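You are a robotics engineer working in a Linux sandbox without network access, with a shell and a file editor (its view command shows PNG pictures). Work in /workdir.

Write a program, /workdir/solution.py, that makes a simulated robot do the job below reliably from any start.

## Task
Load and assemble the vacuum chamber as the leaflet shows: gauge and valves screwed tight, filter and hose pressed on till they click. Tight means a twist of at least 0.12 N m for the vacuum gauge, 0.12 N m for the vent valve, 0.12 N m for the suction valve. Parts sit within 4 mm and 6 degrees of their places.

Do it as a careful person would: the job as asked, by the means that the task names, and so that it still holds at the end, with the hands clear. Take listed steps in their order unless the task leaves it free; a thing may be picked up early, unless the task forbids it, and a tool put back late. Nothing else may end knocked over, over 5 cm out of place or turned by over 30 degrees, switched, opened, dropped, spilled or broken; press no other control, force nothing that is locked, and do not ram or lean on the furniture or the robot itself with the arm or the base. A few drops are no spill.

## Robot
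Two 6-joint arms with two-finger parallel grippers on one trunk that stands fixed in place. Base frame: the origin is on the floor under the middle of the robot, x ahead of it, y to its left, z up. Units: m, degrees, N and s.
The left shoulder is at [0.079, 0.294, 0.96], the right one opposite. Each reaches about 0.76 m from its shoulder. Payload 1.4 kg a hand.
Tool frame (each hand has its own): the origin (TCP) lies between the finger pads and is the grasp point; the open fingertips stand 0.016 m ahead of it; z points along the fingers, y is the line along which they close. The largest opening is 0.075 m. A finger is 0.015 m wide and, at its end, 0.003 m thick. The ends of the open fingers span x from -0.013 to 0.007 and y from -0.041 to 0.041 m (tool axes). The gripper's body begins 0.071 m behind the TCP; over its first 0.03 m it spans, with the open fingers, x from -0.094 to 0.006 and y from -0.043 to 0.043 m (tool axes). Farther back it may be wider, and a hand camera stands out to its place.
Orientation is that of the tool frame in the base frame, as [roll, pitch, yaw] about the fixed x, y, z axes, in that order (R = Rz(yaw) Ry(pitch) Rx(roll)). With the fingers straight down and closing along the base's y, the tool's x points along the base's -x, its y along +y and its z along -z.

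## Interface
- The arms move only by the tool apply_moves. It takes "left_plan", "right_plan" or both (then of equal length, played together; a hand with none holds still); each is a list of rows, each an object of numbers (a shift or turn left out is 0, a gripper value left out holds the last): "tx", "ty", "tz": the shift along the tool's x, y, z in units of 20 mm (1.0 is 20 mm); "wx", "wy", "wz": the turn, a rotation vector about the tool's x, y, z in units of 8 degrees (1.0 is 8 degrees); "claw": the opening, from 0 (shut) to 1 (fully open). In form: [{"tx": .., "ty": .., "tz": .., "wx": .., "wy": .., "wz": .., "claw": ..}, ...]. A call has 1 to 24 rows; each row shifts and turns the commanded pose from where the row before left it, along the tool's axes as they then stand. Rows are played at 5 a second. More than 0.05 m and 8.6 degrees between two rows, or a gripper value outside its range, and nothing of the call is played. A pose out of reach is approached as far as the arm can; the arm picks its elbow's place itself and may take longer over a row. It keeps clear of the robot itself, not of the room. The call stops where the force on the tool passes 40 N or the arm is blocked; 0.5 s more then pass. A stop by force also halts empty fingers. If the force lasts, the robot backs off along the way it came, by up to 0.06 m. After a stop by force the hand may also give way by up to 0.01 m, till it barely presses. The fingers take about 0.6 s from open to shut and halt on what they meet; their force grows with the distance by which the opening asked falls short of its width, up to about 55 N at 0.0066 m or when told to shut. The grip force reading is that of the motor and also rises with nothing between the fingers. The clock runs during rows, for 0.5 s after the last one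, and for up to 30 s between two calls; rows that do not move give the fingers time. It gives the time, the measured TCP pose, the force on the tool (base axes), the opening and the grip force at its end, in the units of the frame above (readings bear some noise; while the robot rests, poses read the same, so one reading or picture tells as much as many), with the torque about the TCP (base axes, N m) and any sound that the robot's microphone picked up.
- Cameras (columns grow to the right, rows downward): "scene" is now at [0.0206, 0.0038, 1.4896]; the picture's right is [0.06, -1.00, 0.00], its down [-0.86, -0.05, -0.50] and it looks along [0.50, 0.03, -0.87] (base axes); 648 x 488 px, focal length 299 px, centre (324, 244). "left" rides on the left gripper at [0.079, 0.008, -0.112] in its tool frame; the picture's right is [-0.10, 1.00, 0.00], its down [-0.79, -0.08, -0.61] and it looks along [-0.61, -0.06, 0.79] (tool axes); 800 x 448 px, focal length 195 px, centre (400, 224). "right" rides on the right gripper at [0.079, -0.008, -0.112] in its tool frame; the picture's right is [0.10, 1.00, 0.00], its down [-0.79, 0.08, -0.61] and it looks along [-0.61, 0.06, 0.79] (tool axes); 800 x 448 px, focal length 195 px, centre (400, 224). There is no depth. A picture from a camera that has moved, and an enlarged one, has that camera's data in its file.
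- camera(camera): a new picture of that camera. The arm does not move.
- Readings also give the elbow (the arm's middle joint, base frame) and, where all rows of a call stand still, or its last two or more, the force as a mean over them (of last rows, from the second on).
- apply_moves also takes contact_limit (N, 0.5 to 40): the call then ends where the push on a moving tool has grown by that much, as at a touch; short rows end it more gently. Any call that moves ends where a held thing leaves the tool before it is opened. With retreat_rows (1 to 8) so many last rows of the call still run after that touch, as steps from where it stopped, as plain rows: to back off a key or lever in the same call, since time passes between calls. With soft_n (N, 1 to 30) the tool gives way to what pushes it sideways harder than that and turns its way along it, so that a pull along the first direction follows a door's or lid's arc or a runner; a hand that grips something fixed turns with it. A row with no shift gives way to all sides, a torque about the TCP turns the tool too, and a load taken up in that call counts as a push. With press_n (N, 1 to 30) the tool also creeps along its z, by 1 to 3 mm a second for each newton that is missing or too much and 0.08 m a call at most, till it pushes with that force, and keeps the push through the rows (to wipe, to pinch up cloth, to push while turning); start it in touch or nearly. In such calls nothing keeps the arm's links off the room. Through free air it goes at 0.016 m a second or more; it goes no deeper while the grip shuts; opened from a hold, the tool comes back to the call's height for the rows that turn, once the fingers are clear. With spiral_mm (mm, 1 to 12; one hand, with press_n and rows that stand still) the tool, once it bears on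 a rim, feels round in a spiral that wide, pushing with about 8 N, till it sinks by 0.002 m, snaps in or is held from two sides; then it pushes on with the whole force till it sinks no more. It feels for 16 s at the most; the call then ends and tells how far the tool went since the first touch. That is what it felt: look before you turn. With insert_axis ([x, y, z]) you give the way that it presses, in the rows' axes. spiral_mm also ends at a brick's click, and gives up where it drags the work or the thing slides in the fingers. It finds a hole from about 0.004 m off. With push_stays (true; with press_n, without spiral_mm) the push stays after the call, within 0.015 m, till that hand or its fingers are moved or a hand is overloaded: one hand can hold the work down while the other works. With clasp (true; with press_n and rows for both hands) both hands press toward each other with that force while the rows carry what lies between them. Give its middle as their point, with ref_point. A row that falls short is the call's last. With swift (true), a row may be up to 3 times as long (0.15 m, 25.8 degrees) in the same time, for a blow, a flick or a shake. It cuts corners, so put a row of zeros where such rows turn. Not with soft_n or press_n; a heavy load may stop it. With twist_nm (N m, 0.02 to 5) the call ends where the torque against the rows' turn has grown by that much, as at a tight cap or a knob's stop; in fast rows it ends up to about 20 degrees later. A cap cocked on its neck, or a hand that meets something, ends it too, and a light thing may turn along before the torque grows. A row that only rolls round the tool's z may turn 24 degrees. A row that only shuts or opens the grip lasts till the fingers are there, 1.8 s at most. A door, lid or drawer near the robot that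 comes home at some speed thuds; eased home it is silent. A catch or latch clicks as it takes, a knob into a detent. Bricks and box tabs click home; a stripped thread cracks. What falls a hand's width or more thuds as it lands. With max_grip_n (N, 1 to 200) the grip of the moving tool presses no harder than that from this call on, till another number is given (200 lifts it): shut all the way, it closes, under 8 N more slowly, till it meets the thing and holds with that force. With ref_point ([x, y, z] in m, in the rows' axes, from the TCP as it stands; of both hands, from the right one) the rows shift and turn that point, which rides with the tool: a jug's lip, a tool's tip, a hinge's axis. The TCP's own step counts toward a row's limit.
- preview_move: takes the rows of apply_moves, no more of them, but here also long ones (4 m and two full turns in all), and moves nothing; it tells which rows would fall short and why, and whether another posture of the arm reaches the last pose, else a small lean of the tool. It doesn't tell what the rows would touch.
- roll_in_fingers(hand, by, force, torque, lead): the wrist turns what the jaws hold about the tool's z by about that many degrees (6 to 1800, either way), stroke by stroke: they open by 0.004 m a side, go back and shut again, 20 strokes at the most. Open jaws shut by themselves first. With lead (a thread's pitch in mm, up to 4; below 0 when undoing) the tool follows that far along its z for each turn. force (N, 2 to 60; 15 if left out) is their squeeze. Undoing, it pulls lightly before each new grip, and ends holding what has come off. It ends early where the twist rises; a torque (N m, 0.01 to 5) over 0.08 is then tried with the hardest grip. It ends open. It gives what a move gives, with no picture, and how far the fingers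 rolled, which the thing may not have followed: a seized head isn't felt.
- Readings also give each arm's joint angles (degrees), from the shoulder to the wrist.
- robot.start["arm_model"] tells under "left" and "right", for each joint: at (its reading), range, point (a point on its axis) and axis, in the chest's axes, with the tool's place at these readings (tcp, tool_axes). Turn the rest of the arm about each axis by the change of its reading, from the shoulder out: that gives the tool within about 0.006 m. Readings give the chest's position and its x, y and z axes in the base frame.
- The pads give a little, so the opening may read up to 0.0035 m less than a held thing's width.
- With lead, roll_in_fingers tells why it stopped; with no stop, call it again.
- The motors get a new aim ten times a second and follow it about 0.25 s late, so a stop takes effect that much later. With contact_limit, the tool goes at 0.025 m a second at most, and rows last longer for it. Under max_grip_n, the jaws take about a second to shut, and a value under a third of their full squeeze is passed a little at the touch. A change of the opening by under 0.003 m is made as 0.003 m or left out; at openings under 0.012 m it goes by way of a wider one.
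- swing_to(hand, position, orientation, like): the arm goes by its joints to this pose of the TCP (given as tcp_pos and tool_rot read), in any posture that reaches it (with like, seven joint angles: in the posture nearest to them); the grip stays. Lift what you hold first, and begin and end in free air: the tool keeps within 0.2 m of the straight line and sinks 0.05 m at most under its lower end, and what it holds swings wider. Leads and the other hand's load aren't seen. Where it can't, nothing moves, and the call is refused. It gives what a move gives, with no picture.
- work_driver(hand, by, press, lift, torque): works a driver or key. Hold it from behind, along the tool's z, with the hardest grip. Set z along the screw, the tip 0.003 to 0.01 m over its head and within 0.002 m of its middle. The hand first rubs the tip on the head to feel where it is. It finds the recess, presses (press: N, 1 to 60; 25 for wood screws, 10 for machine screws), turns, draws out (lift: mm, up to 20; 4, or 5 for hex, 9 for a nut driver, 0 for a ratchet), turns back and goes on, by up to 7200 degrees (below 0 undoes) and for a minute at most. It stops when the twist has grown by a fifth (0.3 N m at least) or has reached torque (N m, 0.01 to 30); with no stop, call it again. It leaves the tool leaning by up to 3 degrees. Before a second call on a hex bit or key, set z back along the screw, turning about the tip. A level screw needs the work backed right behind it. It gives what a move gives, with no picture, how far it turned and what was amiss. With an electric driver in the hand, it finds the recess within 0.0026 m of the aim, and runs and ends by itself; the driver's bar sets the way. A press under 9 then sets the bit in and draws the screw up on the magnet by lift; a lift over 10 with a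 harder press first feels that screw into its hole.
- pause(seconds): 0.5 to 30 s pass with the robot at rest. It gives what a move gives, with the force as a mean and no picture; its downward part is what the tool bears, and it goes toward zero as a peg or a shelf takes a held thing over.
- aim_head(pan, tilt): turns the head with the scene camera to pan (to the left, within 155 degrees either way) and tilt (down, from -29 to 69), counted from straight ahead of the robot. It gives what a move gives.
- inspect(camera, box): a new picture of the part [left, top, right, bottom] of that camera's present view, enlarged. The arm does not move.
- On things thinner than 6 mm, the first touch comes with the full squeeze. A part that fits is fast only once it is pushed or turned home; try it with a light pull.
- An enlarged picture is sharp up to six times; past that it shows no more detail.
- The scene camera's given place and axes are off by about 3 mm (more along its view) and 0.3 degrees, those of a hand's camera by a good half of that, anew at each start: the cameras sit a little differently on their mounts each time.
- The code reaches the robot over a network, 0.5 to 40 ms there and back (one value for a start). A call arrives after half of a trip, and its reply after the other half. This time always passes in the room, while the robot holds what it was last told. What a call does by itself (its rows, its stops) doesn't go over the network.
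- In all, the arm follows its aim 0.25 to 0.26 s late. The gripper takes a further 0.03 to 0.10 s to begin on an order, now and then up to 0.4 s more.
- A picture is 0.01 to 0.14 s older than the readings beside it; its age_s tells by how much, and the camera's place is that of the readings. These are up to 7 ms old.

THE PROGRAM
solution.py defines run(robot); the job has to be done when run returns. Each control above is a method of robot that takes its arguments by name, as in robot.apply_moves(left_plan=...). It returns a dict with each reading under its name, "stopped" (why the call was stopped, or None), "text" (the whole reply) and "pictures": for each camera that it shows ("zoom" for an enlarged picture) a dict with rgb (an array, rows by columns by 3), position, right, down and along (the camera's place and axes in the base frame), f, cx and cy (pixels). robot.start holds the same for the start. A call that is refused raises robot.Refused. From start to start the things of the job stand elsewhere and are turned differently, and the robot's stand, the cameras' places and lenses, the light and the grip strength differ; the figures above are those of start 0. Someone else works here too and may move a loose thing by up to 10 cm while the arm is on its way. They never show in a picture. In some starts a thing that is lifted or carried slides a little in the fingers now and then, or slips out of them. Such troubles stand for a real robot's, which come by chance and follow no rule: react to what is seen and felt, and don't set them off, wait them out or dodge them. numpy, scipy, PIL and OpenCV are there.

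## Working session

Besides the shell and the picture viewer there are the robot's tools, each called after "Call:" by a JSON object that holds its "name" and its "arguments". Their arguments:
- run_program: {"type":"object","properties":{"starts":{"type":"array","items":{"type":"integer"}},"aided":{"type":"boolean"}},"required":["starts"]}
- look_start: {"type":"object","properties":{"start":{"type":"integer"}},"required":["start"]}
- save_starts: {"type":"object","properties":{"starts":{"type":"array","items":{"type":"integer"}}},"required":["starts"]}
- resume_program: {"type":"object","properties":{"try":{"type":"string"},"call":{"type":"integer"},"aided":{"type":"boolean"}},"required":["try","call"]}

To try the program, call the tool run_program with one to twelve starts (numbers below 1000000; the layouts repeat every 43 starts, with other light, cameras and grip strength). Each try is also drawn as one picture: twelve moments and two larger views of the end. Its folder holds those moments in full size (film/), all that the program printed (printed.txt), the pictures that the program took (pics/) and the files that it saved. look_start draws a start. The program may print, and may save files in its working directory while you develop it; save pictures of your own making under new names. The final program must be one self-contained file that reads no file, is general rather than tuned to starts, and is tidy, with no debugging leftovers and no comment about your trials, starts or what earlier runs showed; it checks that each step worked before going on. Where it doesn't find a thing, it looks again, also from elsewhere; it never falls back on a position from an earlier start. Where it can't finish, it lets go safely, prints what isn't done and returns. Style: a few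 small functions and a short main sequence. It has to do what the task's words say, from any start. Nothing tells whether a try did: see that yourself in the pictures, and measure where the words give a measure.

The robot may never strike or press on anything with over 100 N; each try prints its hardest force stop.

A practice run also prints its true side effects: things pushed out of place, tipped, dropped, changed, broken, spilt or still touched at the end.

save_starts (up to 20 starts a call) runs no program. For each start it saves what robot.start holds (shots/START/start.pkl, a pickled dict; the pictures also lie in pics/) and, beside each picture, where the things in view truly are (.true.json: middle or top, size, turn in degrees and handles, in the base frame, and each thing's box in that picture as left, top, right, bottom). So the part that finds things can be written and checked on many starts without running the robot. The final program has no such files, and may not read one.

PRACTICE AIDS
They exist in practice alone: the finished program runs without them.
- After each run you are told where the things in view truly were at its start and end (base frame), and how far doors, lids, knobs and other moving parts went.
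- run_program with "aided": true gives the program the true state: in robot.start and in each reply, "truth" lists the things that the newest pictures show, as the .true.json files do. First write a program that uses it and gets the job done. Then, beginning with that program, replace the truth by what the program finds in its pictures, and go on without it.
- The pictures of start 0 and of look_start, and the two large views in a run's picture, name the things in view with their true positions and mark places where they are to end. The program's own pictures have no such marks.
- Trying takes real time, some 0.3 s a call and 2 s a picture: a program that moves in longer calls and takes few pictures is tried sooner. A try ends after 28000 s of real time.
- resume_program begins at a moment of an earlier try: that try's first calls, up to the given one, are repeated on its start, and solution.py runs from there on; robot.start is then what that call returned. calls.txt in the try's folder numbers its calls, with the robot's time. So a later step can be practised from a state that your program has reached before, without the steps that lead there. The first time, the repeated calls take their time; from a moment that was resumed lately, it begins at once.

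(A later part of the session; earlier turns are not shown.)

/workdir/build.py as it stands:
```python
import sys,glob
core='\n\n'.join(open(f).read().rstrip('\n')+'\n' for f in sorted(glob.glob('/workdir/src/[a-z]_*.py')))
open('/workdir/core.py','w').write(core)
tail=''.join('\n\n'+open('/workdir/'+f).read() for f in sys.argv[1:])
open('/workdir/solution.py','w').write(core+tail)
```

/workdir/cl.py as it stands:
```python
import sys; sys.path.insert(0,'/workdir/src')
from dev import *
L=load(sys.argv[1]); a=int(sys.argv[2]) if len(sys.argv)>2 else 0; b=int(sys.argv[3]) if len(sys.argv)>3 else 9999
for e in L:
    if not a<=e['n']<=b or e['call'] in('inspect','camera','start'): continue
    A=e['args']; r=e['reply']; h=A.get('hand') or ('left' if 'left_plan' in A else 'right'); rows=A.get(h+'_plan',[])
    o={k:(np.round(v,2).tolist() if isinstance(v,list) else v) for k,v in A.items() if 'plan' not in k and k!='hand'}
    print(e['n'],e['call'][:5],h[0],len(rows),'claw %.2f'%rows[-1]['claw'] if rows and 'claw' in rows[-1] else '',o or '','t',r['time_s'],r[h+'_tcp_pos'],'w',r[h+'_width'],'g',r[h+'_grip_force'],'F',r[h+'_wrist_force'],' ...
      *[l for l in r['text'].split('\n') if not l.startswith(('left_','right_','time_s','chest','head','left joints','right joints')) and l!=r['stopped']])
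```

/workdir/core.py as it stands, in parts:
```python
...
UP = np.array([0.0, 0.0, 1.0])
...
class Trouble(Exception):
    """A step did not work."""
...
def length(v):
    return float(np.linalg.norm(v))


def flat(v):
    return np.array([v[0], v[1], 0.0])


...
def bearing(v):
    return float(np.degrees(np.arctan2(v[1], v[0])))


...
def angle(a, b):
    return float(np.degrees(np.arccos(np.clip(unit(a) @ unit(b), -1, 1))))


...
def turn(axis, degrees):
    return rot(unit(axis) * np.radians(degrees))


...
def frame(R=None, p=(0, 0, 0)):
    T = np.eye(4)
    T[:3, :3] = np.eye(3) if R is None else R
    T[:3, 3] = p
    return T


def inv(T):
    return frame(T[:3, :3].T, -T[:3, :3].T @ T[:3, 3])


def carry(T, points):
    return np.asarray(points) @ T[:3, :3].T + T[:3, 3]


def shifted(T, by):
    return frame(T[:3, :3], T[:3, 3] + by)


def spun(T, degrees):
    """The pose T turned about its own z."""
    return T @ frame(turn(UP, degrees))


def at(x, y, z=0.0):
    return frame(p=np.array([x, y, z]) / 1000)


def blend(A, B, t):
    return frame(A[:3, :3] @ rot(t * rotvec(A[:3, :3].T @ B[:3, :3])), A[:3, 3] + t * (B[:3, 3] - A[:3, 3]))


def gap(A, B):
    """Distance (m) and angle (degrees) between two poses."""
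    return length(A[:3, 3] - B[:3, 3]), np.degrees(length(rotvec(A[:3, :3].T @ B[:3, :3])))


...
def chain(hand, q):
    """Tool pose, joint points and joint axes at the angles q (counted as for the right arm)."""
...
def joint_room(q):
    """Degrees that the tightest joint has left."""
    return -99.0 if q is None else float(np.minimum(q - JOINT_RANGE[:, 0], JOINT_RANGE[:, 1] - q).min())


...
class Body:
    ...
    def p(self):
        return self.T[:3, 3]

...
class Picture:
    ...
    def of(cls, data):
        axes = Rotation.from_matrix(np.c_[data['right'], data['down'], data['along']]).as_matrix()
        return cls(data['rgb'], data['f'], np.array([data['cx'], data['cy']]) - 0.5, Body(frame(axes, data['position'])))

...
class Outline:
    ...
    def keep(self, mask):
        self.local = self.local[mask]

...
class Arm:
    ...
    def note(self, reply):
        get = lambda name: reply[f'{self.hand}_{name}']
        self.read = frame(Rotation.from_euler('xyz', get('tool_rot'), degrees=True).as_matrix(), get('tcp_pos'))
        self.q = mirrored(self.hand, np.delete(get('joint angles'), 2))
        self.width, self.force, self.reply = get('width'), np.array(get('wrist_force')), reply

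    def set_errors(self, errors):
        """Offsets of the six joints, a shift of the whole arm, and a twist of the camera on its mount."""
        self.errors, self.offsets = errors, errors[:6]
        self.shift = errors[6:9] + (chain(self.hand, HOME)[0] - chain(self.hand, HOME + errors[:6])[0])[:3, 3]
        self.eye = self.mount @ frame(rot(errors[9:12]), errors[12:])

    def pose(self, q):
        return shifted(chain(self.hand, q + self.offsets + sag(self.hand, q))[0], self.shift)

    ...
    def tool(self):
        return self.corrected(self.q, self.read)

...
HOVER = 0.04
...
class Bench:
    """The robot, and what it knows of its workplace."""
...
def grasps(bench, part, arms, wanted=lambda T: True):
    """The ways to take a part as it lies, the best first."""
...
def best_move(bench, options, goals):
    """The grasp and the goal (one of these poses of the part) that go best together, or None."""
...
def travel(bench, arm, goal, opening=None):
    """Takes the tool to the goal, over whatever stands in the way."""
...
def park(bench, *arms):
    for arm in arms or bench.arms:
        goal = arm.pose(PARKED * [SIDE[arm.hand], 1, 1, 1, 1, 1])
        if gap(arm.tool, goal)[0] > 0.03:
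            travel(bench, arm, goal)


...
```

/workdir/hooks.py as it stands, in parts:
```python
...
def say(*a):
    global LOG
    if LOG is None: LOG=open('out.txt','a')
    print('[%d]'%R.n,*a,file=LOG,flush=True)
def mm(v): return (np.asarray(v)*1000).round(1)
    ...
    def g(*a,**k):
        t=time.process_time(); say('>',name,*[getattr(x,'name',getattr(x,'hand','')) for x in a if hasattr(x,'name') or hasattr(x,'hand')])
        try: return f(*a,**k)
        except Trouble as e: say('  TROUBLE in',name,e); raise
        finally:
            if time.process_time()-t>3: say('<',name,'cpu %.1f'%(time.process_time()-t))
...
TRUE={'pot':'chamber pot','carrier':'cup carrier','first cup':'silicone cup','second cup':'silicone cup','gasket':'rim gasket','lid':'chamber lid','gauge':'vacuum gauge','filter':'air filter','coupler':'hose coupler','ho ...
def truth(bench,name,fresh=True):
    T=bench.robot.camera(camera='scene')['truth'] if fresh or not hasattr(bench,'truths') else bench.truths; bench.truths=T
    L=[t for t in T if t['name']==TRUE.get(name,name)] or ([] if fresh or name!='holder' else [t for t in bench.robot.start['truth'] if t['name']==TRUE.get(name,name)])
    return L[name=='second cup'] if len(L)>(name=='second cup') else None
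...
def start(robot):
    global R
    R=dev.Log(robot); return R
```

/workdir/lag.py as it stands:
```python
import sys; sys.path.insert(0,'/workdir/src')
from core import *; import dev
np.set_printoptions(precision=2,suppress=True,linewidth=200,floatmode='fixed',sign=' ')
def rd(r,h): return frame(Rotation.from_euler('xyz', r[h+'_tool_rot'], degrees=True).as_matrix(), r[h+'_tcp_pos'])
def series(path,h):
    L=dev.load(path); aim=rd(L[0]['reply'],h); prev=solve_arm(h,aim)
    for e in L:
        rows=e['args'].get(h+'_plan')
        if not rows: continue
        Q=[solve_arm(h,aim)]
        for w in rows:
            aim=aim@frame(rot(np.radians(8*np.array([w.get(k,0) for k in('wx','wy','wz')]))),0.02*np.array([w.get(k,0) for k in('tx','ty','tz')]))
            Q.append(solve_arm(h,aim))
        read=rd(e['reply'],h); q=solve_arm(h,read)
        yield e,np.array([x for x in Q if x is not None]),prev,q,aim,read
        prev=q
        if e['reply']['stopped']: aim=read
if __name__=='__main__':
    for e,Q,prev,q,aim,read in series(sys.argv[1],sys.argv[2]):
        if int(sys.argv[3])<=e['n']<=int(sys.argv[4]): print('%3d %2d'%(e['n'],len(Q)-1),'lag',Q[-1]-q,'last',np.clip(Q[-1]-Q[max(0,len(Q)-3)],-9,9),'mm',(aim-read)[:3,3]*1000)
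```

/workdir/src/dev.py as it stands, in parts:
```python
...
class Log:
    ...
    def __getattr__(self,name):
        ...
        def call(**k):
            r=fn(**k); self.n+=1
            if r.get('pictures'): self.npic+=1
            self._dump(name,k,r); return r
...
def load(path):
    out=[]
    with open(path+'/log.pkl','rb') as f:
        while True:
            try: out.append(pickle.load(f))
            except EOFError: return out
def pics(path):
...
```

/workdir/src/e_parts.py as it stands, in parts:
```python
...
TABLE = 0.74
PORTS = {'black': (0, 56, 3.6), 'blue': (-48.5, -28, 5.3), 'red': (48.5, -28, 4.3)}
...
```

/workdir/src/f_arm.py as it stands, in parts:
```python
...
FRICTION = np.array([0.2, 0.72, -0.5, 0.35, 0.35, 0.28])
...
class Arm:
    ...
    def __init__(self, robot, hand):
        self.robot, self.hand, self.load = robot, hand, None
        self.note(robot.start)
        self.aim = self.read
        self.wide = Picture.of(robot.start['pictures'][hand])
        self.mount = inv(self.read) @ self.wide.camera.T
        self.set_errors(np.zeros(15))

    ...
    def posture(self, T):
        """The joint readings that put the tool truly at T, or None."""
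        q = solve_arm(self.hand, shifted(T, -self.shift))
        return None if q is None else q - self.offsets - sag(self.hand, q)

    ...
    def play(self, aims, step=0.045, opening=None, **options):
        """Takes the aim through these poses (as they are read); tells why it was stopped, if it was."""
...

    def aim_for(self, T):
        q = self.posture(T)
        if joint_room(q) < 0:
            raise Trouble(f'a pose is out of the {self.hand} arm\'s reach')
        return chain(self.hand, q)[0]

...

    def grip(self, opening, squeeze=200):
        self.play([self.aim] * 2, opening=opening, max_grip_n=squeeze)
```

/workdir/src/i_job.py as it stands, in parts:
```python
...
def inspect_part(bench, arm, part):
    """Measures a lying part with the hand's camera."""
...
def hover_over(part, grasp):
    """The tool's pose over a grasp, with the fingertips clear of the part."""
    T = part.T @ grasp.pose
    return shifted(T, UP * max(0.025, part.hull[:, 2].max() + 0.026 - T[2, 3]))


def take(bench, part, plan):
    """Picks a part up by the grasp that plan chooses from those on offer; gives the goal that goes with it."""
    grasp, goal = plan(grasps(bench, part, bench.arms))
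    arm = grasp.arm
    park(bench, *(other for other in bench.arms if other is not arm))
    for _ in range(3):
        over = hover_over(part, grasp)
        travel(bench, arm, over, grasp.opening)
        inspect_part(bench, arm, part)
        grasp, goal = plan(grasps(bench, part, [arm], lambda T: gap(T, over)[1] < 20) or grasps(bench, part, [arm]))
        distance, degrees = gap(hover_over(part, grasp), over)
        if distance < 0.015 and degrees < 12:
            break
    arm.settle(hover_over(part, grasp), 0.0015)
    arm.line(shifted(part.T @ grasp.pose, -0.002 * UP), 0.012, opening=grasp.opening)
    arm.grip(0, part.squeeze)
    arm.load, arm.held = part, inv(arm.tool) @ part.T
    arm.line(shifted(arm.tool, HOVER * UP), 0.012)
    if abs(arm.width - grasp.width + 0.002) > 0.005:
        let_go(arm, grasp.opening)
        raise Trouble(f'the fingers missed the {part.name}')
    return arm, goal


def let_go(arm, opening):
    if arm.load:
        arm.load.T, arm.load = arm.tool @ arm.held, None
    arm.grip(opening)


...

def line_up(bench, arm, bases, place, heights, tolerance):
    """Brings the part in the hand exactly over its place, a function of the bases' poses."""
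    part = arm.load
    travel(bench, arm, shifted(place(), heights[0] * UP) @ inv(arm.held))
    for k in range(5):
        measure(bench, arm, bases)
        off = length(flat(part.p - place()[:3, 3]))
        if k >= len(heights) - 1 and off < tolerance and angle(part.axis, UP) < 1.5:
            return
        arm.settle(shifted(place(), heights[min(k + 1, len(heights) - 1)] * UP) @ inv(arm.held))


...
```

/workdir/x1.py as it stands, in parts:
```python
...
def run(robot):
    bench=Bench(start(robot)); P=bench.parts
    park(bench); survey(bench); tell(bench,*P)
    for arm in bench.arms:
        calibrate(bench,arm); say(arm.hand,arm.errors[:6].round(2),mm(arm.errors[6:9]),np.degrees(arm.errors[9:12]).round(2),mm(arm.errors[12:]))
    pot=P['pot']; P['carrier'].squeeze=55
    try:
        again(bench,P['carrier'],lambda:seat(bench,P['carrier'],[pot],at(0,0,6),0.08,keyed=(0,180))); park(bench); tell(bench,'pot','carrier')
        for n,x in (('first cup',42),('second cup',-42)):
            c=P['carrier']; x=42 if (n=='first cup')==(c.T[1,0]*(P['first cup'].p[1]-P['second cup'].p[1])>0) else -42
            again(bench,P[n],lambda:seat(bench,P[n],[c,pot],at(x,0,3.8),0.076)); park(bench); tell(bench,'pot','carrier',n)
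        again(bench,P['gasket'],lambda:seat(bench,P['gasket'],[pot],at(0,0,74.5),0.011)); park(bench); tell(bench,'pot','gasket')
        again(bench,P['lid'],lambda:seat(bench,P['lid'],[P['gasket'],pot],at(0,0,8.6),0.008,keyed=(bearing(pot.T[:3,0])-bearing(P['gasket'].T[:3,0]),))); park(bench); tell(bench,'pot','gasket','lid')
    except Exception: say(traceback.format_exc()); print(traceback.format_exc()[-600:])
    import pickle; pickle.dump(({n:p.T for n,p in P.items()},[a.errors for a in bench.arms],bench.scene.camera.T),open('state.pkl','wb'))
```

```bash
cd /workdir && python lag.py runs/013_start4 left 3 52 | sed 's/last.*mm/mm/'; python lag.py runs/013_start4 right 53 110 | sed 's/last.*mm/mm/' | tail -32
```

```text
  3 21 lag [ 0.00  0.75 -0.34 -0.24 -0.22  0.41] mm [ 2.41 -0.71 -3.24]
  4  1 lag [ 0.09  0.82 -0.48 -0.05 -0.08  0.49] mm [ 2.37 -0.44 -3.12]
  5  1 lag [ 0.32  0.27  0.02 -0.35  0.20  0.52] mm [ 2.12  0.63 -2.00]
  6  1 lag [ 0.45  0.40 -0.18 -0.09  0.40  0.65] mm [ 2.07  1.01 -2.08]
  7  1 lag [ 0.36  0.47 -0.20 -0.10  0.48  0.66] mm [ 1.71  0.29 -2.45]
  8  1 lag [ 0.41  0.58 -0.42  0.13  0.63  0.41] mm [ 1.45  0.26 -2.23]
  9  1 lag [ 0.26  0.24 -0.21 -0.12  0.42  0.36] mm [ 1.49 -0.26 -1.01]
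 10  1 lag [ 0.24  0.46 -0.38  0.05  0.26  0.43] mm [ 1.73  0.02 -1.48]
 11  1 lag [ 0.30  0.38 -0.33 -0.01  0.52  0.38] mm [ 1.47 -0.30 -1.36]
 12  1 lag [ 0.09  0.07  0.24 -0.33  0.29  0.18] mm [ 0.13 -0.28 -1.68]
 13  1 lag [ 0.01 -0.02  0.31 -0.35  0.21 -0.00] mm [-0.31 -0.46 -1.41]
 14  1 lag [-0.12 -0.29  0.60 -0.65 -0.05 -0.14] mm [-0.35 -0.64 -0.83]
 15  1 lag [-0.15 -0.42  0.62 -0.44 -0.16 -0.26] mm [-1.09 -0.01  0.05]
 16  1 lag [-0.14 -0.59  0.53 -0.37 -0.36 -0.34] mm [-0.53  0.41  1.62]
 17  1 lag [-0.22 -0.76  0.68 -0.55 -0.56 -0.42] mm [-0.38  0.33  2.10]
 18  1 lag [-0.08 -0.76  0.27 -0.21 -0.43 -0.39] mm [ 0.27  0.46  3.78]
 19  1 lag [-0.08 -0.96  0.53 -0.46 -0.63 -0.38] mm [ 0.61  0.99  4.06]
 20  1 lag [ 0.08 -0.88  0.46 -0.33 -0.46 -0.02] mm [ 0.86  1.62  3.74]
 21  1 lag [ 0.05 -1.00  0.60 -0.42 -0.32 -0.25] mm [ 0.20  1.25  3.82]
 22  1 lag [-0.08 -0.58  0.03  0.03 -0.52  0.02] mm [ 0.74  0.68  3.80]
 23  1 lag [-0.08 -0.93  0.49 -0.32 -0.50 -0.18] mm [ 0.17  0.91  3.98]
 24  1 lag [-0.17 -1.06  0.62 -0.45 -0.64 -0.17] mm [ 0.11  0.74  4.27]
 25  1 lag [-0.21 -0.63  0.10 -0.09 -0.62 -0.51] mm [ 0.24  0.08  3.85]
 26  1 lag [-0.15 -0.83  0.32 -0.34 -0.45  0.04] mm [ 0.66 -0.08  4.03]
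 27  1 lag [-0.08 -0.83  0.31 -0.15 -0.34 -0.10] mm [-0.01  0.55  4.02]
 28  1 lag [ 0.11 -0.62  0.07  0.08 -0.14  0.09] mm [ 0.46  1.12  3.63]
 29  1 lag [ 0.08 -0.36 -0.13 -0.21 -0.03  0.17] mm [ 1.84 -0.52  2.65]
 30  1 lag [ 0.25 -0.20 -0.27 -0.03  0.17  0.43] mm [ 2.11  0.04  2.17]
 31  1 lag [ 0.34  0.02 -0.48  0.22  0.29  0.63] mm [ 2.17  0.41  1.68]
 32  1 lag [ 0.40  0.27 -0.76  0.45  0.49  0.69] mm [ 2.24  0.18  1.20]
 33  1 lag [ 0.28  0.47 -0.94  0.44  0.28  0.17] mm [ 2.40 -0.45  0.82]
 34  1 lag [ 0.37  0.27 -0.26  0.09  0.42  0.37] mm [ 1.36  0.72 -0.86]
 35  1 lag [ 0.43  0.41 -0.45  0.28  0.70  0.43] mm [ 1.11  0.39 -1.04]
 36  1 lag [ 0.35  0.54 -0.47  0.21  0.28  0.35] mm [ 1.77  0.76 -1.52]
 37  1 lag [ 0.39  0.80 -0.70  0.36  0.34  0.49] mm [ 2.12  0.63 -2.20]
 38  1 lag [ 0.13  0.59 -0.36 -0.00  0.10  0.33] mm [ 1.57 -0.29 -2.28]
 39  1 lag [ 0.27  0.78 -0.54  0.19  0.30  0.47] mm [ 1.71  0.09 -2.76]
 40 11 lag [-0.03  0.04 -0.36  0.04  0.06  0.27] mm [ 1.22 -1.21  1.16]
 41 21 lag [ 0.13  0.19 -0.30 -0.04  0.04  0.23] mm [ 1.72 -0.21 -0.04]
 42 11 lag [ 0.02 -0.24  0.20 -0.32 -0.00  0.22] mm [ 0.72 -0.21  0.56]
 43 21 lag [ 0.06 -0.11 -0.00 -0.11 -0.02  0.16] mm [ 0.82  0.09  0.66]
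 44 11 lag [ 0.11 -0.15  0.29 -0.65  0.02  0.31] mm [ 1.72 -0.31 -0.54]
 45 21 lag [ 0.10  0.10 -0.18 -0.28 -0.00  0.10] mm [ 2.02 -0.61 -0.04]
 46 11 lag [ 0.10  0.06 -0.21 -0.30 -0.06  0.30] mm [ 2.42 -0.61  0.36]
 47 21 lag [ 0.10  0.02  0.24 -0.16 -0.28  0.20] mm [ 0.62  1.49 -0.94]
 48 11 lag [ 0.10 -0.11 -0.08 -0.17 -0.00  0.30] mm [ 1.52 -0.11  0.96]
 49 21 lag [ 0.07 -0.03 -0.20 -0.02 -0.16  0.08] mm [ 1.42  0.19  1.06]
 50 11 lag [ 0.15 -0.00 -0.25 -0.19 -0.06  0.15] mm [ 2.32 -0.21  0.96]
 51 21 lag [ 0.10 -0.18 -0.27  0.21 -0.16  0.10] mm [ 1.12  0.59  2.36]
 52 21 lag [ 0.16 -0.07  0.10 -0.22  0.54 -0.23] mm [ 1.04  0.06 -0.07]
 71  1 lag [-0.32 -1.02  0.42 -0.24 -0.34 -0.32] mm [ 0.52 -1.16  4.33]
 72  1 lag [-0.11 -1.14  0.60 -0.49 -0.18 -0.21] mm [ 0.22 -0.20  4.37]
 73  1 lag [-0.13 -0.88  0.50 -0.18 -0.13 -0.33] mm [-0.38 -1.04  3.31]
 74  1 lag [-0.27 -0.99  0.41 -0.32 -0.35 -0.48] mm [ 0.71 -0.68  4.15]
 75  1 lag [-0.20 -0.48 -0.15  0.14 -0.36 -0.12] mm [ 0.51 -0.02  3.40]
 76  1 lag [-0.13 -0.65  0.02  0.00 -0.12 -0.15] mm [ 0.61 -0.26  3.85]
 77  1 lag [-0.24 -0.88  0.31 -0.26 -0.32 -0.36] mm [ 0.70 -0.50  3.90]
 78  1 lag [-0.08 -0.65 -0.00  0.02 -0.12 -0.09] mm [ 0.41  0.04  3.95]
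 79  1 lag [ 0.05 -0.48 -0.17  0.10 -0.08  0.04] mm [ 0.21  0.88  3.60]
 80  1 lag [ 0.11 -0.22 -0.45  0.33  0.12  0.19] mm [ 0.41  0.82  3.35]
 81  1 lag [ 0.22 -0.07 -0.34 -0.01  0.27  0.41] mm [ 0.82  1.56  1.91]
 82  1 lag [ 0.36  0.13 -0.55  0.21  0.47  0.55] mm [ 0.52  1.90  1.77]
 83  1 lag [ 0.30  0.36 -0.80  0.50  0.25  0.49] mm [ 0.22  1.94  1.33]
 84  1 lag [ 0.23  0.45 -0.32  0.16  0.30  0.52] mm [-0.18  0.88 -1.21]
 85  1 lag [ 0.27  0.66 -0.59  0.42  0.50  0.67] mm [-0.09  0.71 -1.24]
 86  1 lag [ 0.19  0.50 -0.39  0.15  0.27  0.18] mm [ 0.41  0.95 -1.27]
 87  1 lag [ 0.26  0.65 -0.49  0.24  0.38  0.26] mm [ 0.31  1.08 -1.70]
 88  1 lag [ 0.15  0.32 -0.08 -0.11  0.30  0.35] mm [ 0.20  0.52 -1.53]
 89  1 lag [ 0.25  0.47 -0.22  0.17  0.44  0.45] mm [-0.41  0.36 -1.65]
 90 11 lag [-0.01 -0.06  0.20 -0.44  0.08  0.19] mm [ 0.81  0.31 -0.54]
 91 21 lag [-0.03 -0.25  0.29 -0.13  0.04 -0.23] mm [-0.19 -0.69  0.36]
 92 11 lag [ 0.03 -0.11  0.11 -0.22  0.02  0.03] mm [ 0.31  0.41  0.16]
 93 21 lag [-0.15 -0.25  0.04 -0.15  0.00 -0.15] mm [ 1.11 -0.49  1.36]
 94 11 lag [-0.04 -0.04 -0.20  0.08  0.10  0.16] mm [ 0.71 -0.09  1.16]
 95 21 lag [ 0.02 -0.19 -0.14  0.09  0.16 -0.08] mm [ 0.61  0.01  1.86]
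 96 11 lag [ 0.00 -0.18  0.03 -0.18  0.22  0.30] mm [ 0.71 -0.09  1.06]
 97 21 lag [ 0.02  0.05 -0.32  0.35 -0.07  0.12] mm [-0.29  0.31  1.06]
 98 11 lag [-0.03 -0.18 -0.01 -0.11  0.08  0.07] mm [ 0.71  0.01  1.16]
 99 21 lag [-0.02 -0.09 -0.24  0.19 -0.04 -0.22] mm [ 0.51  0.21  1.56]
100 11 lag [-0.10 -0.08  0.01  0.05  0.13 -0.00] mm [ 0.41 -0.99  0.56]
101 21 lag [-0.05 -0.54  0.40 -0.10  0.16  0.05] mm [-0.49 -1.29  1.86]
102 21 lag [-0.47 -0.71  0.41  0.01 -0.57  0.13] mm [-1.48  1.65  1.43]
```

```bash
cd /workdir && python - <<'EOF'
s=open('src/f_arm.py').read()
a=s.index("    def aim_for(self, T):"); b=s.index("    def grip(self")
s=s[:a]+'''    def aim_for(self, T, wiggle=0.0):
        q = self.posture(T)
        if joint_room(q) < 0:
            raise Trouble(f'a pose is out of the {self.hand} arm\\'s reach')
        return chain(self.hand, q + self.lag + wiggle * FRICTION)[0]

    def line(self, goal, step=0.02, **options):
        """Goes straight to the true pose goal."""
        return self.play([self.aim_for(goal)], step, **options)

    def creep(self, goal, tolerance=0.001, point=(0, 0, 0), rise=0.015):
        """Comes down onto the goal again and again, learning the joints' lag, till this point of the tool is in its place."""
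        for k in range(6):
            top = shifted(goal, rise * UP)
            wiggle = [self.aim_for(top, size * (-1) ** n) for n, size in enumerate(np.linspace(3, 0.6, 8))]
            if self.play([self.aim_for(top), *wiggle, *(self.aim_for(blend(top, goal, t / 5)) for t in range(6))]):
                raise Trouble(f'the {self.hand} hand met something')
            miss = carry(self.tool, point) - carry(goal, point)
            if length(miss * [1, 1, 0.4]) < tolerance * (1 + 0.15 * k):
                return
            self.lag += (self.posture(goal) - self.posture(self.tool)) * (0.6 if k else 1)

'''+s[b:]
s=s.replace("self.aim = self.read\n        self.wide","self.aim, self.lag = self.read, np.array([0, 0.5, 0.1, -0.3, 0, 0])\n        self.wide")
open('src/f_arm.py','w').write(s)

s=open('src/i_job.py').read()
a=s.index("def take("); b=s.index("def let_go(")
s=s[:a]+'''def take(bench, part, plan):
    """Picks a part up by the grasp that plan chooses from those on offer; gives the goal that goes with it."""
    grasp, goal = plan(grasps(bench, part, bench.arms))
    arm, over = grasp.arm, hover_over(part, grasp)
    park(bench, *(other for other in bench.arms if other is not arm))
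    travel(bench, arm, shifted(over, 0.01 * UP), grasp.opening)
    inspect_part(bench, arm, part)
    grasp, goal = plan(grasps(bench, part, [arm], lambda T: gap(T, over)[1] < 10) or grasps(bench, part, [arm]))
    if gap(hover_over(part, grasp), over)[1] > 15:
        travel(bench, arm, shifted(hover_over(part, grasp), 0.01 * UP), grasp.opening)
        inspect_part(bench, arm, part)
    arm.creep(hover_over(part, grasp), 0.0015)
    arm.line(part.T @ grasp.pose, 0.005, opening=grasp.opening, contact_limit=12)
    arm.grip(0, part.squeeze)
    arm.load, arm.held = part, inv(arm.tool) @ part.T
    arm.line(shifted(arm.tool, HOVER * UP), 0.012)
    if abs(arm.width - grasp.width + 0.002) > 0.005:
        let_go(arm, grasp.opening)
        raise Trouble(f'the fingers missed the {part.name}')
    return arm, goal


'''+s[b:]
a=s.index("def line_up(");
s=s[:a]+'''def line_up(bench, arm, bases, place, heights):
    """Brings the part in the hand exactly over its place, a function of the bases' poses."""
    travel(bench, arm, shifted(place(), heights[0] * UP) @ inv(arm.held))
    measure(bench, arm, bases)
    for _ in range(3):
        arm.creep(shifted(place(), heights[1] * UP) @ inv(arm.held), 0.0008, arm.held[:3, 3])
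        measure(bench, arm, bases)
        if length(flat(arm.load.p - place()[:3, 3])) < 0.001 and angle(arm.load.axis, UP) < 1.5:
            return


def seat(bench, part, bases, offset, heights, keyed=False):
    """Sets a part into its place, offset from the first of the bases."""
    def place(turned):
        return frame(turn(UP, bearing(turned[:3, 0])), carry(bases[0].T, offset[:3, 3]))
    goals = [(spun(bases[0].T @ offset, spin), 0) for spin in keyed or range(0, 360, 15)]
    arm, goal = take(bench, part, lambda options: best_move(bench, options, goals))
    line_up(bench, arm, bases, lambda: place(goal), heights)
    arm.line(shifted(place(goal), -0.002 * UP) @ inv(arm.held), 0.004)
    say(part.name, 'short by', mm((arm.tool @ arm.held)[:3, 3] - place(goal)[:3, 3]), arm.force)
    let_go(arm, arm.width + 0.011)
    arm.line(shifted(arm.tool, max(heights[0] - 0.02, 0.04) * UP), 0.015)
    part.T, part.base = place(goal), bases[0]
'''
open('src/i_job.py','w').write(s)
s=open('x1.py').read()
s=s.replace("at(0,0,6),0.08,","at(0,0,6),(0.125,0.085),").replace("at(x,0,3.8),0.076","at(x,0,3.8),(0.1,0.018)").replace("at(0,0,74.5),0.011","at(0,0,74.5),(0.055,0.016)").replace("at(0,0,8.6),0.008","at(0,0,9),(0.05,0.012)")
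open('x1.py','w').write(s)
s=open('hooks.py').read()
s+='''
_measure=measure
def measure(bench,arm,bases):
    r=_measure(bench,arm,bases); T=R.last.get('truth') or []
    near=lambda b:min([np.array(t['centre']) for t in T if t['name']==TRUE.get(b.name,b.name)] or [np.zeros(3)],key=lambda c:length(c-b.middle))
    a,b=arm.load,bases[0]; mid=lambda p:carry(p.T,[*p.pivot[:2],p.corners[:,2].max()/2])
    say('   MEASURED rel',mm(mid(a)-mid(b)),'error',mm(mid(a)-mid(b)-near(a)+near(b)),'tilt %.1f'%angle(a.axis,UP)); return r
'''
open('hooks.py','w').write(s)
s=open('src/dev.py').read()
s=s.replace("r=fn(**k); self.n+=1","r=fn(**k); self.n+=1; self.last=r")
open('src/dev.py','w').write(s)
EOF
python build.py hooks.py x1.py
```

```text
(no output)
```

Call:
{"name": "run_program", "arguments": {"starts": [4], "aided": true}}

```text
start 4: the program ran to its end; ended at 312 s after 167 calls; force stops 0; side effects: none; picture: runs/014_start4/film.png
truly, at the start (base frame, m): chamber pot middle [0.382, 0.069, 0.782], turned -90.0 degrees; cup carrier middle [0.328, 0.263, 0.774], turned -79.0 degrees; silicone cup middle [0.277, 0.427, 0.769], turned -133.0 degrees; silicone cup middle [0.254, 0.037, 0.769], turned 107.0 degrees; rim gasket middle [0.524, 0.311, 0.747], turned -89.0 degrees; chamber lid middle [0.362, -0.164, 0.76], turned -93.0 degrees; vacuum gauge middle [0.56, -0.333, 0.764], turned 44.0 degrees; vent valve middle [0.586, -0.044, 0.75], turned -18.0 degrees; suction valve middle [0.598, -0.14, 0.75], turned 50.0 degrees; air filter middle [0.584, -0.205, 0.749], turned 95.0 degrees; hose coupler middle [0.405, 0.435, 0.763], turned -90.0 degrees; fittings holder middle [0.507, -0.174, 0.752], turned -88.0 degrees; vacuum hose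 middle [0.649, 0.395, 0.754]
truly, at the end (base frame, m): chamber pot middle [0.382, 0.069, 0.782], turned -90.0 degrees; cup carrier middle [0.38, 0.07, 0.78], turned -90.0 degrees; silicone cup middle [0.379, 0.111, 0.779], turned 16.0 degrees; silicone cup middle [0.38, 0.028, 0.779], turned 89.0 degrees; rim gasket middle [0.381, 0.069, 0.821], turned -60.0 degrees; chamber lid middle [0.38, 0.069, 0.842], turned -90.0 degrees; vacuum gauge middle [0.56, -0.333, 0.764], turned 44.0 degrees; vent valve middle [0.586, -0.044, 0.75], turned -18.0 degrees; suction valve middle [0.598, -0.14, 0.75], turned 50.0 degrees; air filter middle [0.584, -0.205, 0.749], turned 95.0 degrees; hose coupler middle [0.405, 0.435, 0.763], turned -90.0 degrees; twine middle [0.15, -0.89, 0.935], turned -90.0 degrees; glue bottle middle [-0.05, -0.87, 0.987], turned -80.0 degrees
```

```bash
cd /workdir && grep 'MEAS\|TRUTH\|short\|TROUB\|RETRY' runs/014_start4/out.txt | sed -n '13,200p' | cut -c1-200
```

```text
[46]    MEASURED rel [ -2.4  -1.9 122.8] error [ 0.6 -0.9  0.8] tilt 0.4
[51]    MEASURED rel [-1.4  0.9 80.9] error [ 0.6 -0.1 -0.1] tilt 0.4
[55]    MEASURED rel [ 0.1 -0.8 80.7] error [ 0.1 -0.8 -0.3] tilt 0.1
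[56] carrier short by [ 0.  -1.5  0.5] [-0.2 -0.7  1.8]
[60] TRUTH pot ([0.382, 0.069, 0.782], -90.0, 0) est [0.3817 0.0697 0.787 ] -90 0
[60] TRUTH carrier ([0.38, 0.07, 0.78], -90.0, 0) est [0.3817 0.0699 0.7825] -90 0
[71]    MEASURED rel [  6.1  41.1 104. ] error [ 1.1 -0.9  3. ] tilt 2.9
[76]    MEASURED rel [-2.1 44.7 18.1] error [-0.1 -0.3  3.1] tilt 0.5
[79]    MEASURED rel [-1.  42.1 18.6] error [0.  0.1 2.6] tilt 0.5
[80] first cup short by [-0.2 -0.6  2.4] [-0.7  1.3  5. ]
[84] TRUTH pot ([0.382, 0.069, 0.782], -90.0, 0) est [0.3827 0.0677 0.7861] -90 0
[84] TRUTH carrier ([0.38, 0.07, 0.78], -90.0, 0) est [0.3811 0.0689 0.7818] -90 1
[84] TRUTH first cup ([0.379, 0.111, 0.779], 16.0, 0) est [0.3807 0.111  0.7807] 15 0
[94]    MEASURED rel [ -1.3 -44.1 100.4] error [ 1.7 -0.1  1.4] tilt 0.5
[98]    MEASURED rel [  0.8 -43.2  16.1] error [ 0.8 -0.2  1.1] tilt 0.1
[103]    MEASURED rel [ -1.3 -41.   16.5] error [ 0.7 -0.   0.5] tilt 0.2
[108]    MEASURED rel [ -0.  -41.5  22.5] error [-0.  -0.5  0.5] tilt 0.7
[109] second cup short by [0.6 0.5 0.8] [-0.5 -0.2  0.7]
[113] TRUTH pot ([0.382, 0.069, 0.782], -90.0, 0) est [0.3809 0.0708 0.7883] -90 0
[113] TRUTH carrier ([0.38, 0.07, 0.78], -90.0, 0) est [0.3792 0.0719 0.7831] -91 1
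[113] TRUTH second cup ([0.38, 0.028, 0.779], 89.0, 0) est [0.3781 0.0299 0.7817] 90 0
[122]    MEASURED rel [ 1.8  4.1 87.9] error [ 0.8  0.1 -0.1] tilt 1.4
[127]    MEASURED rel [-0.1  0.5 56.4] error [-0.1 -0.5  0.4] tilt 0.0
[128] gasket short by [-0.4  0.3  0.8] [-0.5 -0.4  2.2]
[132] TRUTH pot ([0.382, 0.069, 0.782], -90.0, 0) est [0.381  0.0675 0.784 ] -90 0
[132] TRUTH gasket ([0.381, 0.07, 0.821], -60.0, 0) est [0.3812 0.0675 0.8208] -60 0
[140] RETRY lid the fingers missed the lid
[153]    MEASURED rel [-4.9 -8.  60.3] error [ 0.1 -1.   3.3] tilt 1.9
[161]    MEASURED rel [-0.3  0.3 27.4] error [0.7 0.3 1.4] tilt 0.7
[162] lid short by [-0.9  0.5  1.3] [ 3.4  3.9 -1.8]
[167] TRUTH pot ([0.382, 0.069, 0.782], -90.0, 0) est [0.3823 0.0685 0.7842] -90 0
[167] TRUTH gasket ([0.381, 0.069, 0.821], -60.0, 0) est [0.3806 0.0705 0.8234] -60 0
[167] TRUTH lid ([0.38, 0.069, 0.842], -90.0, 0) est [0.3806 0.0705 0.8484] -90 0
```

```bash
cd /workdir && python cl.py runs/014_start4 133 167 | cut -c1-230; cat runs/014_start4/calls.txt | tail -3
```

```text
133 apply r 13 claw 0.65  t 244.2 [0.3624, -0.1566, 0.8197] w 0.0492 g 0.2 F [0.3, -0.1, 1.2] Mz 0.06 
135 apply r 15   t 247.9 [0.3598, -0.16, 0.8049] w 0.0492 g 0.1 F [0.3, 0.3, 0.5] Mz -0.02 
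136 apply r 15   t 251.4 [0.3599, -0.1612, 0.8067] w 0.0492 g 0.0 F [0.5, 0.0, 0.6] Mz 0.01 
137 apply r 7 claw 0.65 {'contact_limit': 12} t 253.3 [0.361, -0.1603, 0.7753] w 0.0492 g 0.0 F [-1.2, -0.1, 0.6] Mz 0.03 
138 apply r 2 claw 0.00 {'max_grip_n': 55} t 254.5 [0.3612, -0.16, 0.7753] w 0.0237 g 55.3 F [-0.4, -1.1, 1.8] Mz -0.01 
139 apply r 4   t 255.9 [0.3572, -0.1617, 0.8084] w 0.0 g 42.8 F [0.3, -0.3, -0.8] Mz 0.01 stopped in row 4 (right hand): the held thing left the tool; the commanded pose is now the measured one
140 apply r 2 claw 0.65 {'max_grip_n': 200} t 257.0 [0.3573, -0.162, 0.8081] w 0.0488 g 0.2 F [-0.8, 0.1, -0.7] Mz 0.0 
141 apply r 19   t 261.4 [0.1842, -0.5663, 0.9944] w 0.0488 g 0.1 F [1.0, -2.1, 0.2] Mz 0.0 
144 apply r 13 claw 0.65  t 265.2 [0.3494, -0.1669, 0.82] w 0.0488 g 0.1 F [-2.7, -1.5, 1.5] Mz 0.05 
146 apply r 15   t 268.9 [0.3435, -0.1692, 0.8078] w 0.0488 g 0.1 F [-0.3, 0.8, 1.0] Mz -0.02 
147 apply r 15   t 272.4 [0.3443, -0.1669, 0.8048] w 0.0488 g 0.0 F [-0.4, 0.4, 0.4] Mz -0.02 
148 apply r 6 claw 0.65 {'contact_limit': 12} t 274.2 [0.345, -0.1665, 0.7781] w 0.0488 g 0.1 F [-0.5, 0.5, 0.9] Mz 0.02 
149 apply r 2 claw 0.00 {'max_grip_n': 55} t 275.3 [0.3451, -0.1667, 0.7776] w 0.0241 g 54.6 F [0.3, 0.4, 2.2] Mz 0.01 
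150 apply r 4   t 276.6 [0.3329, -0.172, 0.8013] w 0.0241 g 54.8 F [0.4, 0.4, -6.3] Mz 0.02 
151 apply r 13   t 279.8 [0.3711, 0.0689, 0.8994] w 0.0241 g 54.6 F [-1.9, -3.3, -6.0] Mz 0.03 
154 apply r 15   t 283.6 [0.3719, 0.0722, 0.8676] w 0.0241 g 55.0 F [0.4, 0.6, 2.9] Mz -0.02 
155 apply r 15   t 287.1 [0.3746, 0.078, 0.8653] w 0.0241 g 55.2 F [1.7, 2.4, 1.4] Mz 0.04 
156 apply r 15   t 290.7 [0.3753, 0.0774, 0.8682] w 0.0241 g 54.8 F [2.4, 1.2, -0.6] Mz 0.02 
157 apply r 15   t 294.2 [0.3747, 0.0769, 0.8667] w 0.0241 g 54.8 F [0.6, 1.3, -3.4] Mz 0.01 
158 apply r 15   t 297.7 [0.3749, 0.0764, 0.8679] w 0.0241 g 54.9 F [2.1, 1.7, -4.0] Mz 0.0 
159 apply r 15   t 301.2 [0.3751, 0.0763, 0.8687] w 0.0241 g 54.7 F [-1.9, -1.6, -4.8] Mz -0.01 
162 apply r 3   t 302.7 [0.3746, 0.0764, 0.8647] w 0.0241 g 54.8 F [3.4, 3.9, -1.8] Mz 0.09 
163 apply r 2 claw 0.47 {'max_grip_n': 200} t 303.8 [0.3776, 0.0787, 0.8669] w 0.0348 g 0.1 F [1.0, 1.0, -0.5] Mz 0.0 
164 apply r 4   t 305.1 [0.3808, 0.0819, 0.9143] w 0.0348 g 0.0 F [4.8, 3.9, 0.0] Mz 0.03 
165 apply r 24   t 310.5 [0.3165, -0.5201, 0.9882] w 0.0348 g 0.1 F [2.0, -0.2, 0.8] Mz -0.01 
166 apply r 4   t 311.9 [0.1842, -0.5633, 0.9947] w 0.0348 g 0.0 F [2.5, -2.7, 1.5] Mz -0.03 
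165 310.5 s apply_moves
166 311.9 s apply_moves
167 311.9 s camera
```

```bash
cd /workdir && cat >> hooks.py <<'EOF'
import pickle
def save_state(bench,name='state.pkl'):
    pickle.dump(({n:p.T for n,p in bench.parts.items()},[a.errors for a in bench.arms],bench.scene.camera.T,{n:getattr(p.base,'name',None) for n,p in bench.parts.items()},
      [(a.aim,a.lag,a.mount,a.wide.f,a.wide.centre,a.load and a.load.name,getattr(a,'held',None)) for a in bench.arms]),open(name,'wb'))
def resumed(robot,path,name='state.pkl'):
    st=pickle.load(open('/workdir/runs/'+path+'/'+name,'rb')); first=dev.pics('/workdir/runs/'+path)[:3] if 0 else None
    r=start(robot); s0=pickle.load(open('/workdir/shots/%s/start.pkl'%path.split('start')[1],'rb'))
    now=r.pause(seconds=0.5); keep=r.start; r.start=s0; bench=Bench(r); r.start={**s0,**{k:v for k,v in keep.items() if k=='truth'}}
    for a,e in zip(bench.arms,st[1]): a.note(now); a.aim=a.read; a.set_errors(e)
    for n,T in st[0].items(): bench.parts[n].T=T
    if len(st)>3:
        for n,b in st[3].items(): bench.parts[n].base=b and bench.parts[b]
        for a,x in zip(bench.arms,st[4]):
            a.aim,a.lag=x[:2]; a.load=x[5] and bench.parts[x[5]]; a.held=x[6]
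    bench.scene=Picture.of(r.camera(camera='scene')['pictures']['scene']); bench.scene.camera.T=st[2]
    return bench
def txt(r): return ' | '.join(l for l in r['text'].split('\n') if not l.startswith(('left_','right_','chest','head','left joints','right joints')))
def tr(bench,name):
    t=truth(bench,name); return t and (t['centre'],t['yaw'],t['tilt'])
EOF
cat > x3.py <<'EOF'
def stand(bench,part,spot):
    goals=[(frame(turn(UP,s),[*spot,TABLE]),0) for s in range(0,360,15)]
    arm,goal=take(bench,part,lambda o:best_move(bench,o,goals))
    say('lifted',tr(bench,part.name),arm.width)
    travel(bench,arm,shifted(goal,0.04*UP)@inv(arm.held)); measure(bench,arm,[bench.parts['pot']])
    goal=frame(turn(UP,bearing(part.T[:3,0])),goal[:3,3])
    arm.creep(shifted(goal,0.008*UP)@inv(arm.held),0.002); say('over',tr(bench,part.name))
    arm.line(shifted(goal,-0.003*UP)@inv(arm.held),0.003); say('down',tr(bench,part.name),arm.force,mm((arm.tool@arm.held)[:3,3]))
    let_go(arm,arm.width+0.014); arm.line(shifted(arm.tool,0.06*UP),0.015); part.T=goal
    say('stood',tr(bench,part.name))
    return arm
def run(robot):
    bench=resumed(robot,'014_start4'); P=bench.parts; lid=P['lid']
    try:
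        part=P['vent valve']; arm=stand(bench,part,(0.38,-0.17))
        x,y,_=PORTS['red']; place=lambda T:frame(turn(UP,bearing(T[:3,0])),carry(lid.T,[x/1000,y/1000,0.0278]))
        goals=[(spun(lid.T@at(x,y,22),s),0) for s in range(0,360,15)]
        arm,goal=take(bench,part,lambda o:best_move(bench,[g for g in o if g.pose[2,2]<-0.999 and g.arm is arm],goals))
        line_up(bench,arm,[lid],lambda:place(goal),(0.04,0.005))
        say('lined',tr(bench,part.name),tr(bench,'lid'),arm.width,mm(arm.held[:3,3])); save_state(bench); say('SAVED')
    except Exception: say(traceback.format_exc()); print(traceback.format_exc()[-600:])
EOF
python build.py hooks.py x3.py; ls shots/4
```

```text
pics
start.pkl
```

Call:
{"name": "resume_program", "arguments": {"try": "runs/014_start4", "call": 167, "aided": true}}

```text
start 4: the program ran to its end; ended at 313 s after 2 calls; force stops 0; side effects: none; picture: runs/015_start4/film.png
truly, at the start (base frame, m): chamber pot middle [0.382, 0.069, 0.782], turned -90.0 degrees; cup carrier middle [0.328, 0.263, 0.774], turned -79.0 degrees; silicone cup middle [0.277, 0.427, 0.769], turned -133.0 degrees; silicone cup middle [0.254, 0.037, 0.769], turned 107.0 degrees; rim gasket middle [0.524, 0.311, 0.747], turned -89.0 degrees; chamber lid middle [0.362, -0.164, 0.76], turned -93.0 degrees; vacuum gauge middle [0.56, -0.333, 0.764], turned 44.0 degrees; vent valve middle [0.586, -0.044, 0.75], turned -18.0 degrees; suction valve middle [0.598, -0.14, 0.75], turned 50.0 degrees; air filter middle [0.584, -0.205, 0.749], turned 95.0 degrees; hose coupler middle [0.405, 0.435, 0.763], turned -90.0 degrees; fittings holder middle [0.507, -0.174, 0.752], turned -88.0 degrees; vacuum hose middle [0.649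, 0.395, 0.754]
truly, at the end (base frame, m): chamber pot middle [0.382, 0.069, 0.782], turned -90.0 degrees; cup carrier middle [0.38, 0.07, 0.78], turned -90.0 degrees; silicone cup middle [0.379, 0.111, 0.779], turned 16.0 degrees; silicone cup middle [0.38, 0.028, 0.779], turned 89.0 degrees; rim gasket middle [0.381, 0.069, 0.821], turned -60.0 degrees; chamber lid middle [0.38, 0.069, 0.842], turned -90.0 degrees; vacuum gauge middle [0.56, -0.333, 0.764], turned 44.0 degrees; vent valve middle [0.586, -0.044, 0.75], turned -18.0 degrees; suction valve middle [0.598, -0.14, 0.75], turned 50.0 degrees; air filter middle [0.584, -0.205, 0.749], turned 95.0 degrees; hose coupler middle [0.405, 0.435, 0.763], turned -90.0 degrees; twine middle [0.15, -0.89, 0.935], turned -90.0 degrees; glue bottle middle [-0.05, -0.87, 0.987], turned -80.0 degrees
Traceback (most recent call last):
  File "solution.py", line 1150, in run
    part=P['vent valve']; arm=stand(bench,part,(0.38,-0.17))
                              ~~~~~^^^^^^^^^^^^^^^^^^^^^^^^^
  File "solution.py", line 1138, in stand
    arm,goal=take(bench,part,lambda o:best_move(bench,o,goals))
             ~~~~^^^^^^^^^^^^^^^^^^^^^^^^^^^^^^^^^^^^^^^^^^^^^^
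  File "solution.py", line 998, in take
    grasp, goal = plan(grasps(bench, part, bench.arms))
    ^^^^^^^^^^^
TypeError: cannot unpack non-iterable NoneType object
```

```bash
cd /workdir && ls runs | tail -2; grep -v '> \(grasps\|best_move\|travel\)' runs/015*/out.txt | cut -c1-200
```

```text
014_start4
015_start4
[2] Traceback (most recent call last):
  File "solution.py", line 1150, in run
    part=P['vent valve']; arm=stand(bench,part,(0.38,-0.17))
                              ~~~~~^^^^^^^^^^^^^^^^^^^^^^^^^
  File "solution.py", line 1138, in stand
    arm,goal=take(bench,part,lambda o:best_move(bench,o,goals))
             ~~~~^^^^^^^^^^^^^^^^^^^^^^^^^^^^^^^^^^^^^^^^^^^^^^
  File "solution.py", line 998, in take
    grasp, goal = plan(grasps(bench, part, bench.arms))
    ^^^^^^^^^^^
TypeError: cannot unpack non-iterable NoneType object
```

```bash
cd /workdir && cat > off.py <<'EOF'
"""offline bench from a run's state"""
import sys,pickle,time; sys.path.insert(0,'/workdir/src')
from core import *; import dev
class Fake:
    def __init__(s,start): s.start=start
def offline(path,name='state.pkl'):
    st=pickle.load(open('runs/'+path+'/'+name,'rb')); bench=Bench(Fake(pickle.load(open('shots/%s/start.pkl'%path.split('start')[1],'rb'))))
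    for a,e in zip(bench.arms,st[1]): a.set_errors(e)
    for n,T in st[0].items(): bench.parts[n].T=T
    return bench
EOF
python - <<'EOF'
from off import *
bench=offline('014_start4'); P=bench.parts; lid=P['lid']
for n,port in (('vent valve','red'),('suction valve','blue'),('gauge','black'),('filter','red'),('coupler','blue')):
    t=time.time(); part=P[n]; G=grasps(bench,part,bench.arms); t1=time.time()
    x,y,_=PORTS[port]; goals=[(spun(lid.T@at(x,y,22 if 'v' in n or n=='gauge' else 63),s),0) for s in range(0,360,15)]
    m=best_move(bench,G,goals)
    print(n,part.p,'axis',round(bearing(part.axis)),round(angle(part.axis,UP)),len(G),sorted({(g.arm.hand[0],round(angle(g.pose[:3,2],-UP))) for g in G}),m and (m[0].arm.hand,round(angle(m[0].pose[:3,2],-UP)),m[0].cost),round(t1-t,1),round(time.time()-t1,1))
EOF
python - <<'EOF'
import json,glob,collections
C=collections.defaultdict(list)
for s in range(32):
    T=json.load(open(glob.glob(f'/workdir/shots/{s}/pics/*scene.true.json')[0])); T=T if isinstance(T,list) else T[list(T)[0]] if 0 else T
    T=T if isinstance(T,list) else [v for v in T.values() if isinstance(v,list) and v and isinstance(v[0],dict)][0]
    for t in T:
        if t['name'] in('vacuum gauge','vent valve','suction valve','air filter','hose coupler'): C[t['name']].append((s,t['tilt'],round(t['centre'][2]*1000-740)))
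for k,v in C.items(): print(k,len(v),' '.join('%d:%d/%d'%x for x in v))
EOF
```

```text
vent valve [ 0.5903 -0.0158  0.7521] axis -102 95 3 [('r', 60), ('r', 70), ('r', 80)] ('right', 60, np.float64(1.5570434574457108)) 0.1 0.0
suction valve [ 0.5767 -0.1241  0.7499] axis -38 92 9 [('r', 100), ('r', 110), ('r', 120), ('r', 130)] None 0.2 0.1
vacuum gauge 32 0:0/24 1:73/20 2:180/24 3:0/40 4:0/24 5:0/40 6:0/24 7:68/20 8:0/24 9:0/24 10:0/24 11:0/24 12:0/24 13:0/24 14:0/24 15:153/32 16:0/24 17:0/24 18:67/19 19:0/24 20:0/24 21:0/24 22:0/24 23:180/24 24:72/20 25:0/24 26:0/24 27:0/24 28:0/24 29:0/24 30:0/24 31:0/40
vent valve 32 0:91/10 1:123/16 2:91/10 3:91/10 4:91/10 5:91/10 6:91/10 7:91/10 8:91/10 9:91/10 10:90/13 11:91/12 12:91/10 13:91/10 14:91/10 15:91/10 16:90/26 17:91/10 18:91/10 19:91/12 20:69/20 21:91/10 22:91/10 23:91/10 24:91/10 25:91/10 26:91/10 27:91/10 28:60/23 29:91/10 30:91/10 31:91/10
suction valve 32 0:79/16 1:116/15 2:91/10 3:90/27 4:91/10 5:91/10 6:91/10 7:91/10 8:91/10 9:91/10 10:91/10 11:91/28 12:91/12 13:120/17 14:91/10 15:91/26 16:57/24 17:91/10 18:91/10 19:91/10 20:91/10 21:91/10 22:91/12 23:91/10 24:90/27 25:91/10 26:91/10 27:91/10 28:91/10 29:91/12 30:91/10 31:91/10
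air filter 31 0:92/9 1:92/9 2:92/9 3:92/9 4:93/9 5:93/9 6:92/9 7:48/17 8:92/9 9:92/9 10:92/9 11:92/9 12:92/9 13:92/9 14:92/9 15:93/9 16:92/9 17:93/9 18:92/9 19:92/9 20:93/9 21:92/9 22:92/9 23:92/9 24:92/9 25:92/9 26:92/25 27:53/17 28:0/17 29:92/9 30:92/9
hose coupler 32 0:90/17 1:90/11 2:90/17 3:90/11 4:0/23 5:90/11 6:90/11 7:90/11 8:90/11 9:90/11 10:90/11 11:90/11 12:90/11 13:90/11 14:90/11 15:90/11 16:102/13 17:90/11 18:90/11 19:90/11 20:90/11 21:90/11 22:90/11 23:90/11 24:89/11 25:90/11 26:90/11 27:90/11 28:105/14 29:90/11 30:90/11 31:90/11Traceback (most recent call last):
  File "<stdin>", line 4, in <module>
  File "/workdir/core.py", line 753, in grasps
    cost = effort + back / 10 + 0.3 * (extra < 20) + crowding(arm, T @ at(0, 0, -back), opening, obstacles)
                                                     ~~~~~~~~^^^^^^^^^^^^^^^^^^^^^^^^^^^^^^^^^^^^^^^^^^^^^^
  File "/workdir/core.py", line 725, in crowding
    free = clearance(*arm_balls(arm, arm.posture(T), T, opening), obstacles, 0.008)
                      ~~~~~~~~~^^^^^^^^^^^^^^^^^^^^^^^^^^^^^^^^^
  File "/workdir/core.py", line 710, in arm_balls
    joints, points = chain(arm.hand, q)[1], gripper(round(opening * 1000))[1]
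                     ~~~~~^^^^^^^^^^^^^
  File "/workdir/core.py", line 133, in chain
    for axis, point, value in zip(JOINT_AXES, JOINT_POINTS, q - JOINT_ZERO):
                                                            ~~^~~~~~~~~~~~
TypeError: unsupported operand type(s) for -: 'NoneType' and 'float'
```

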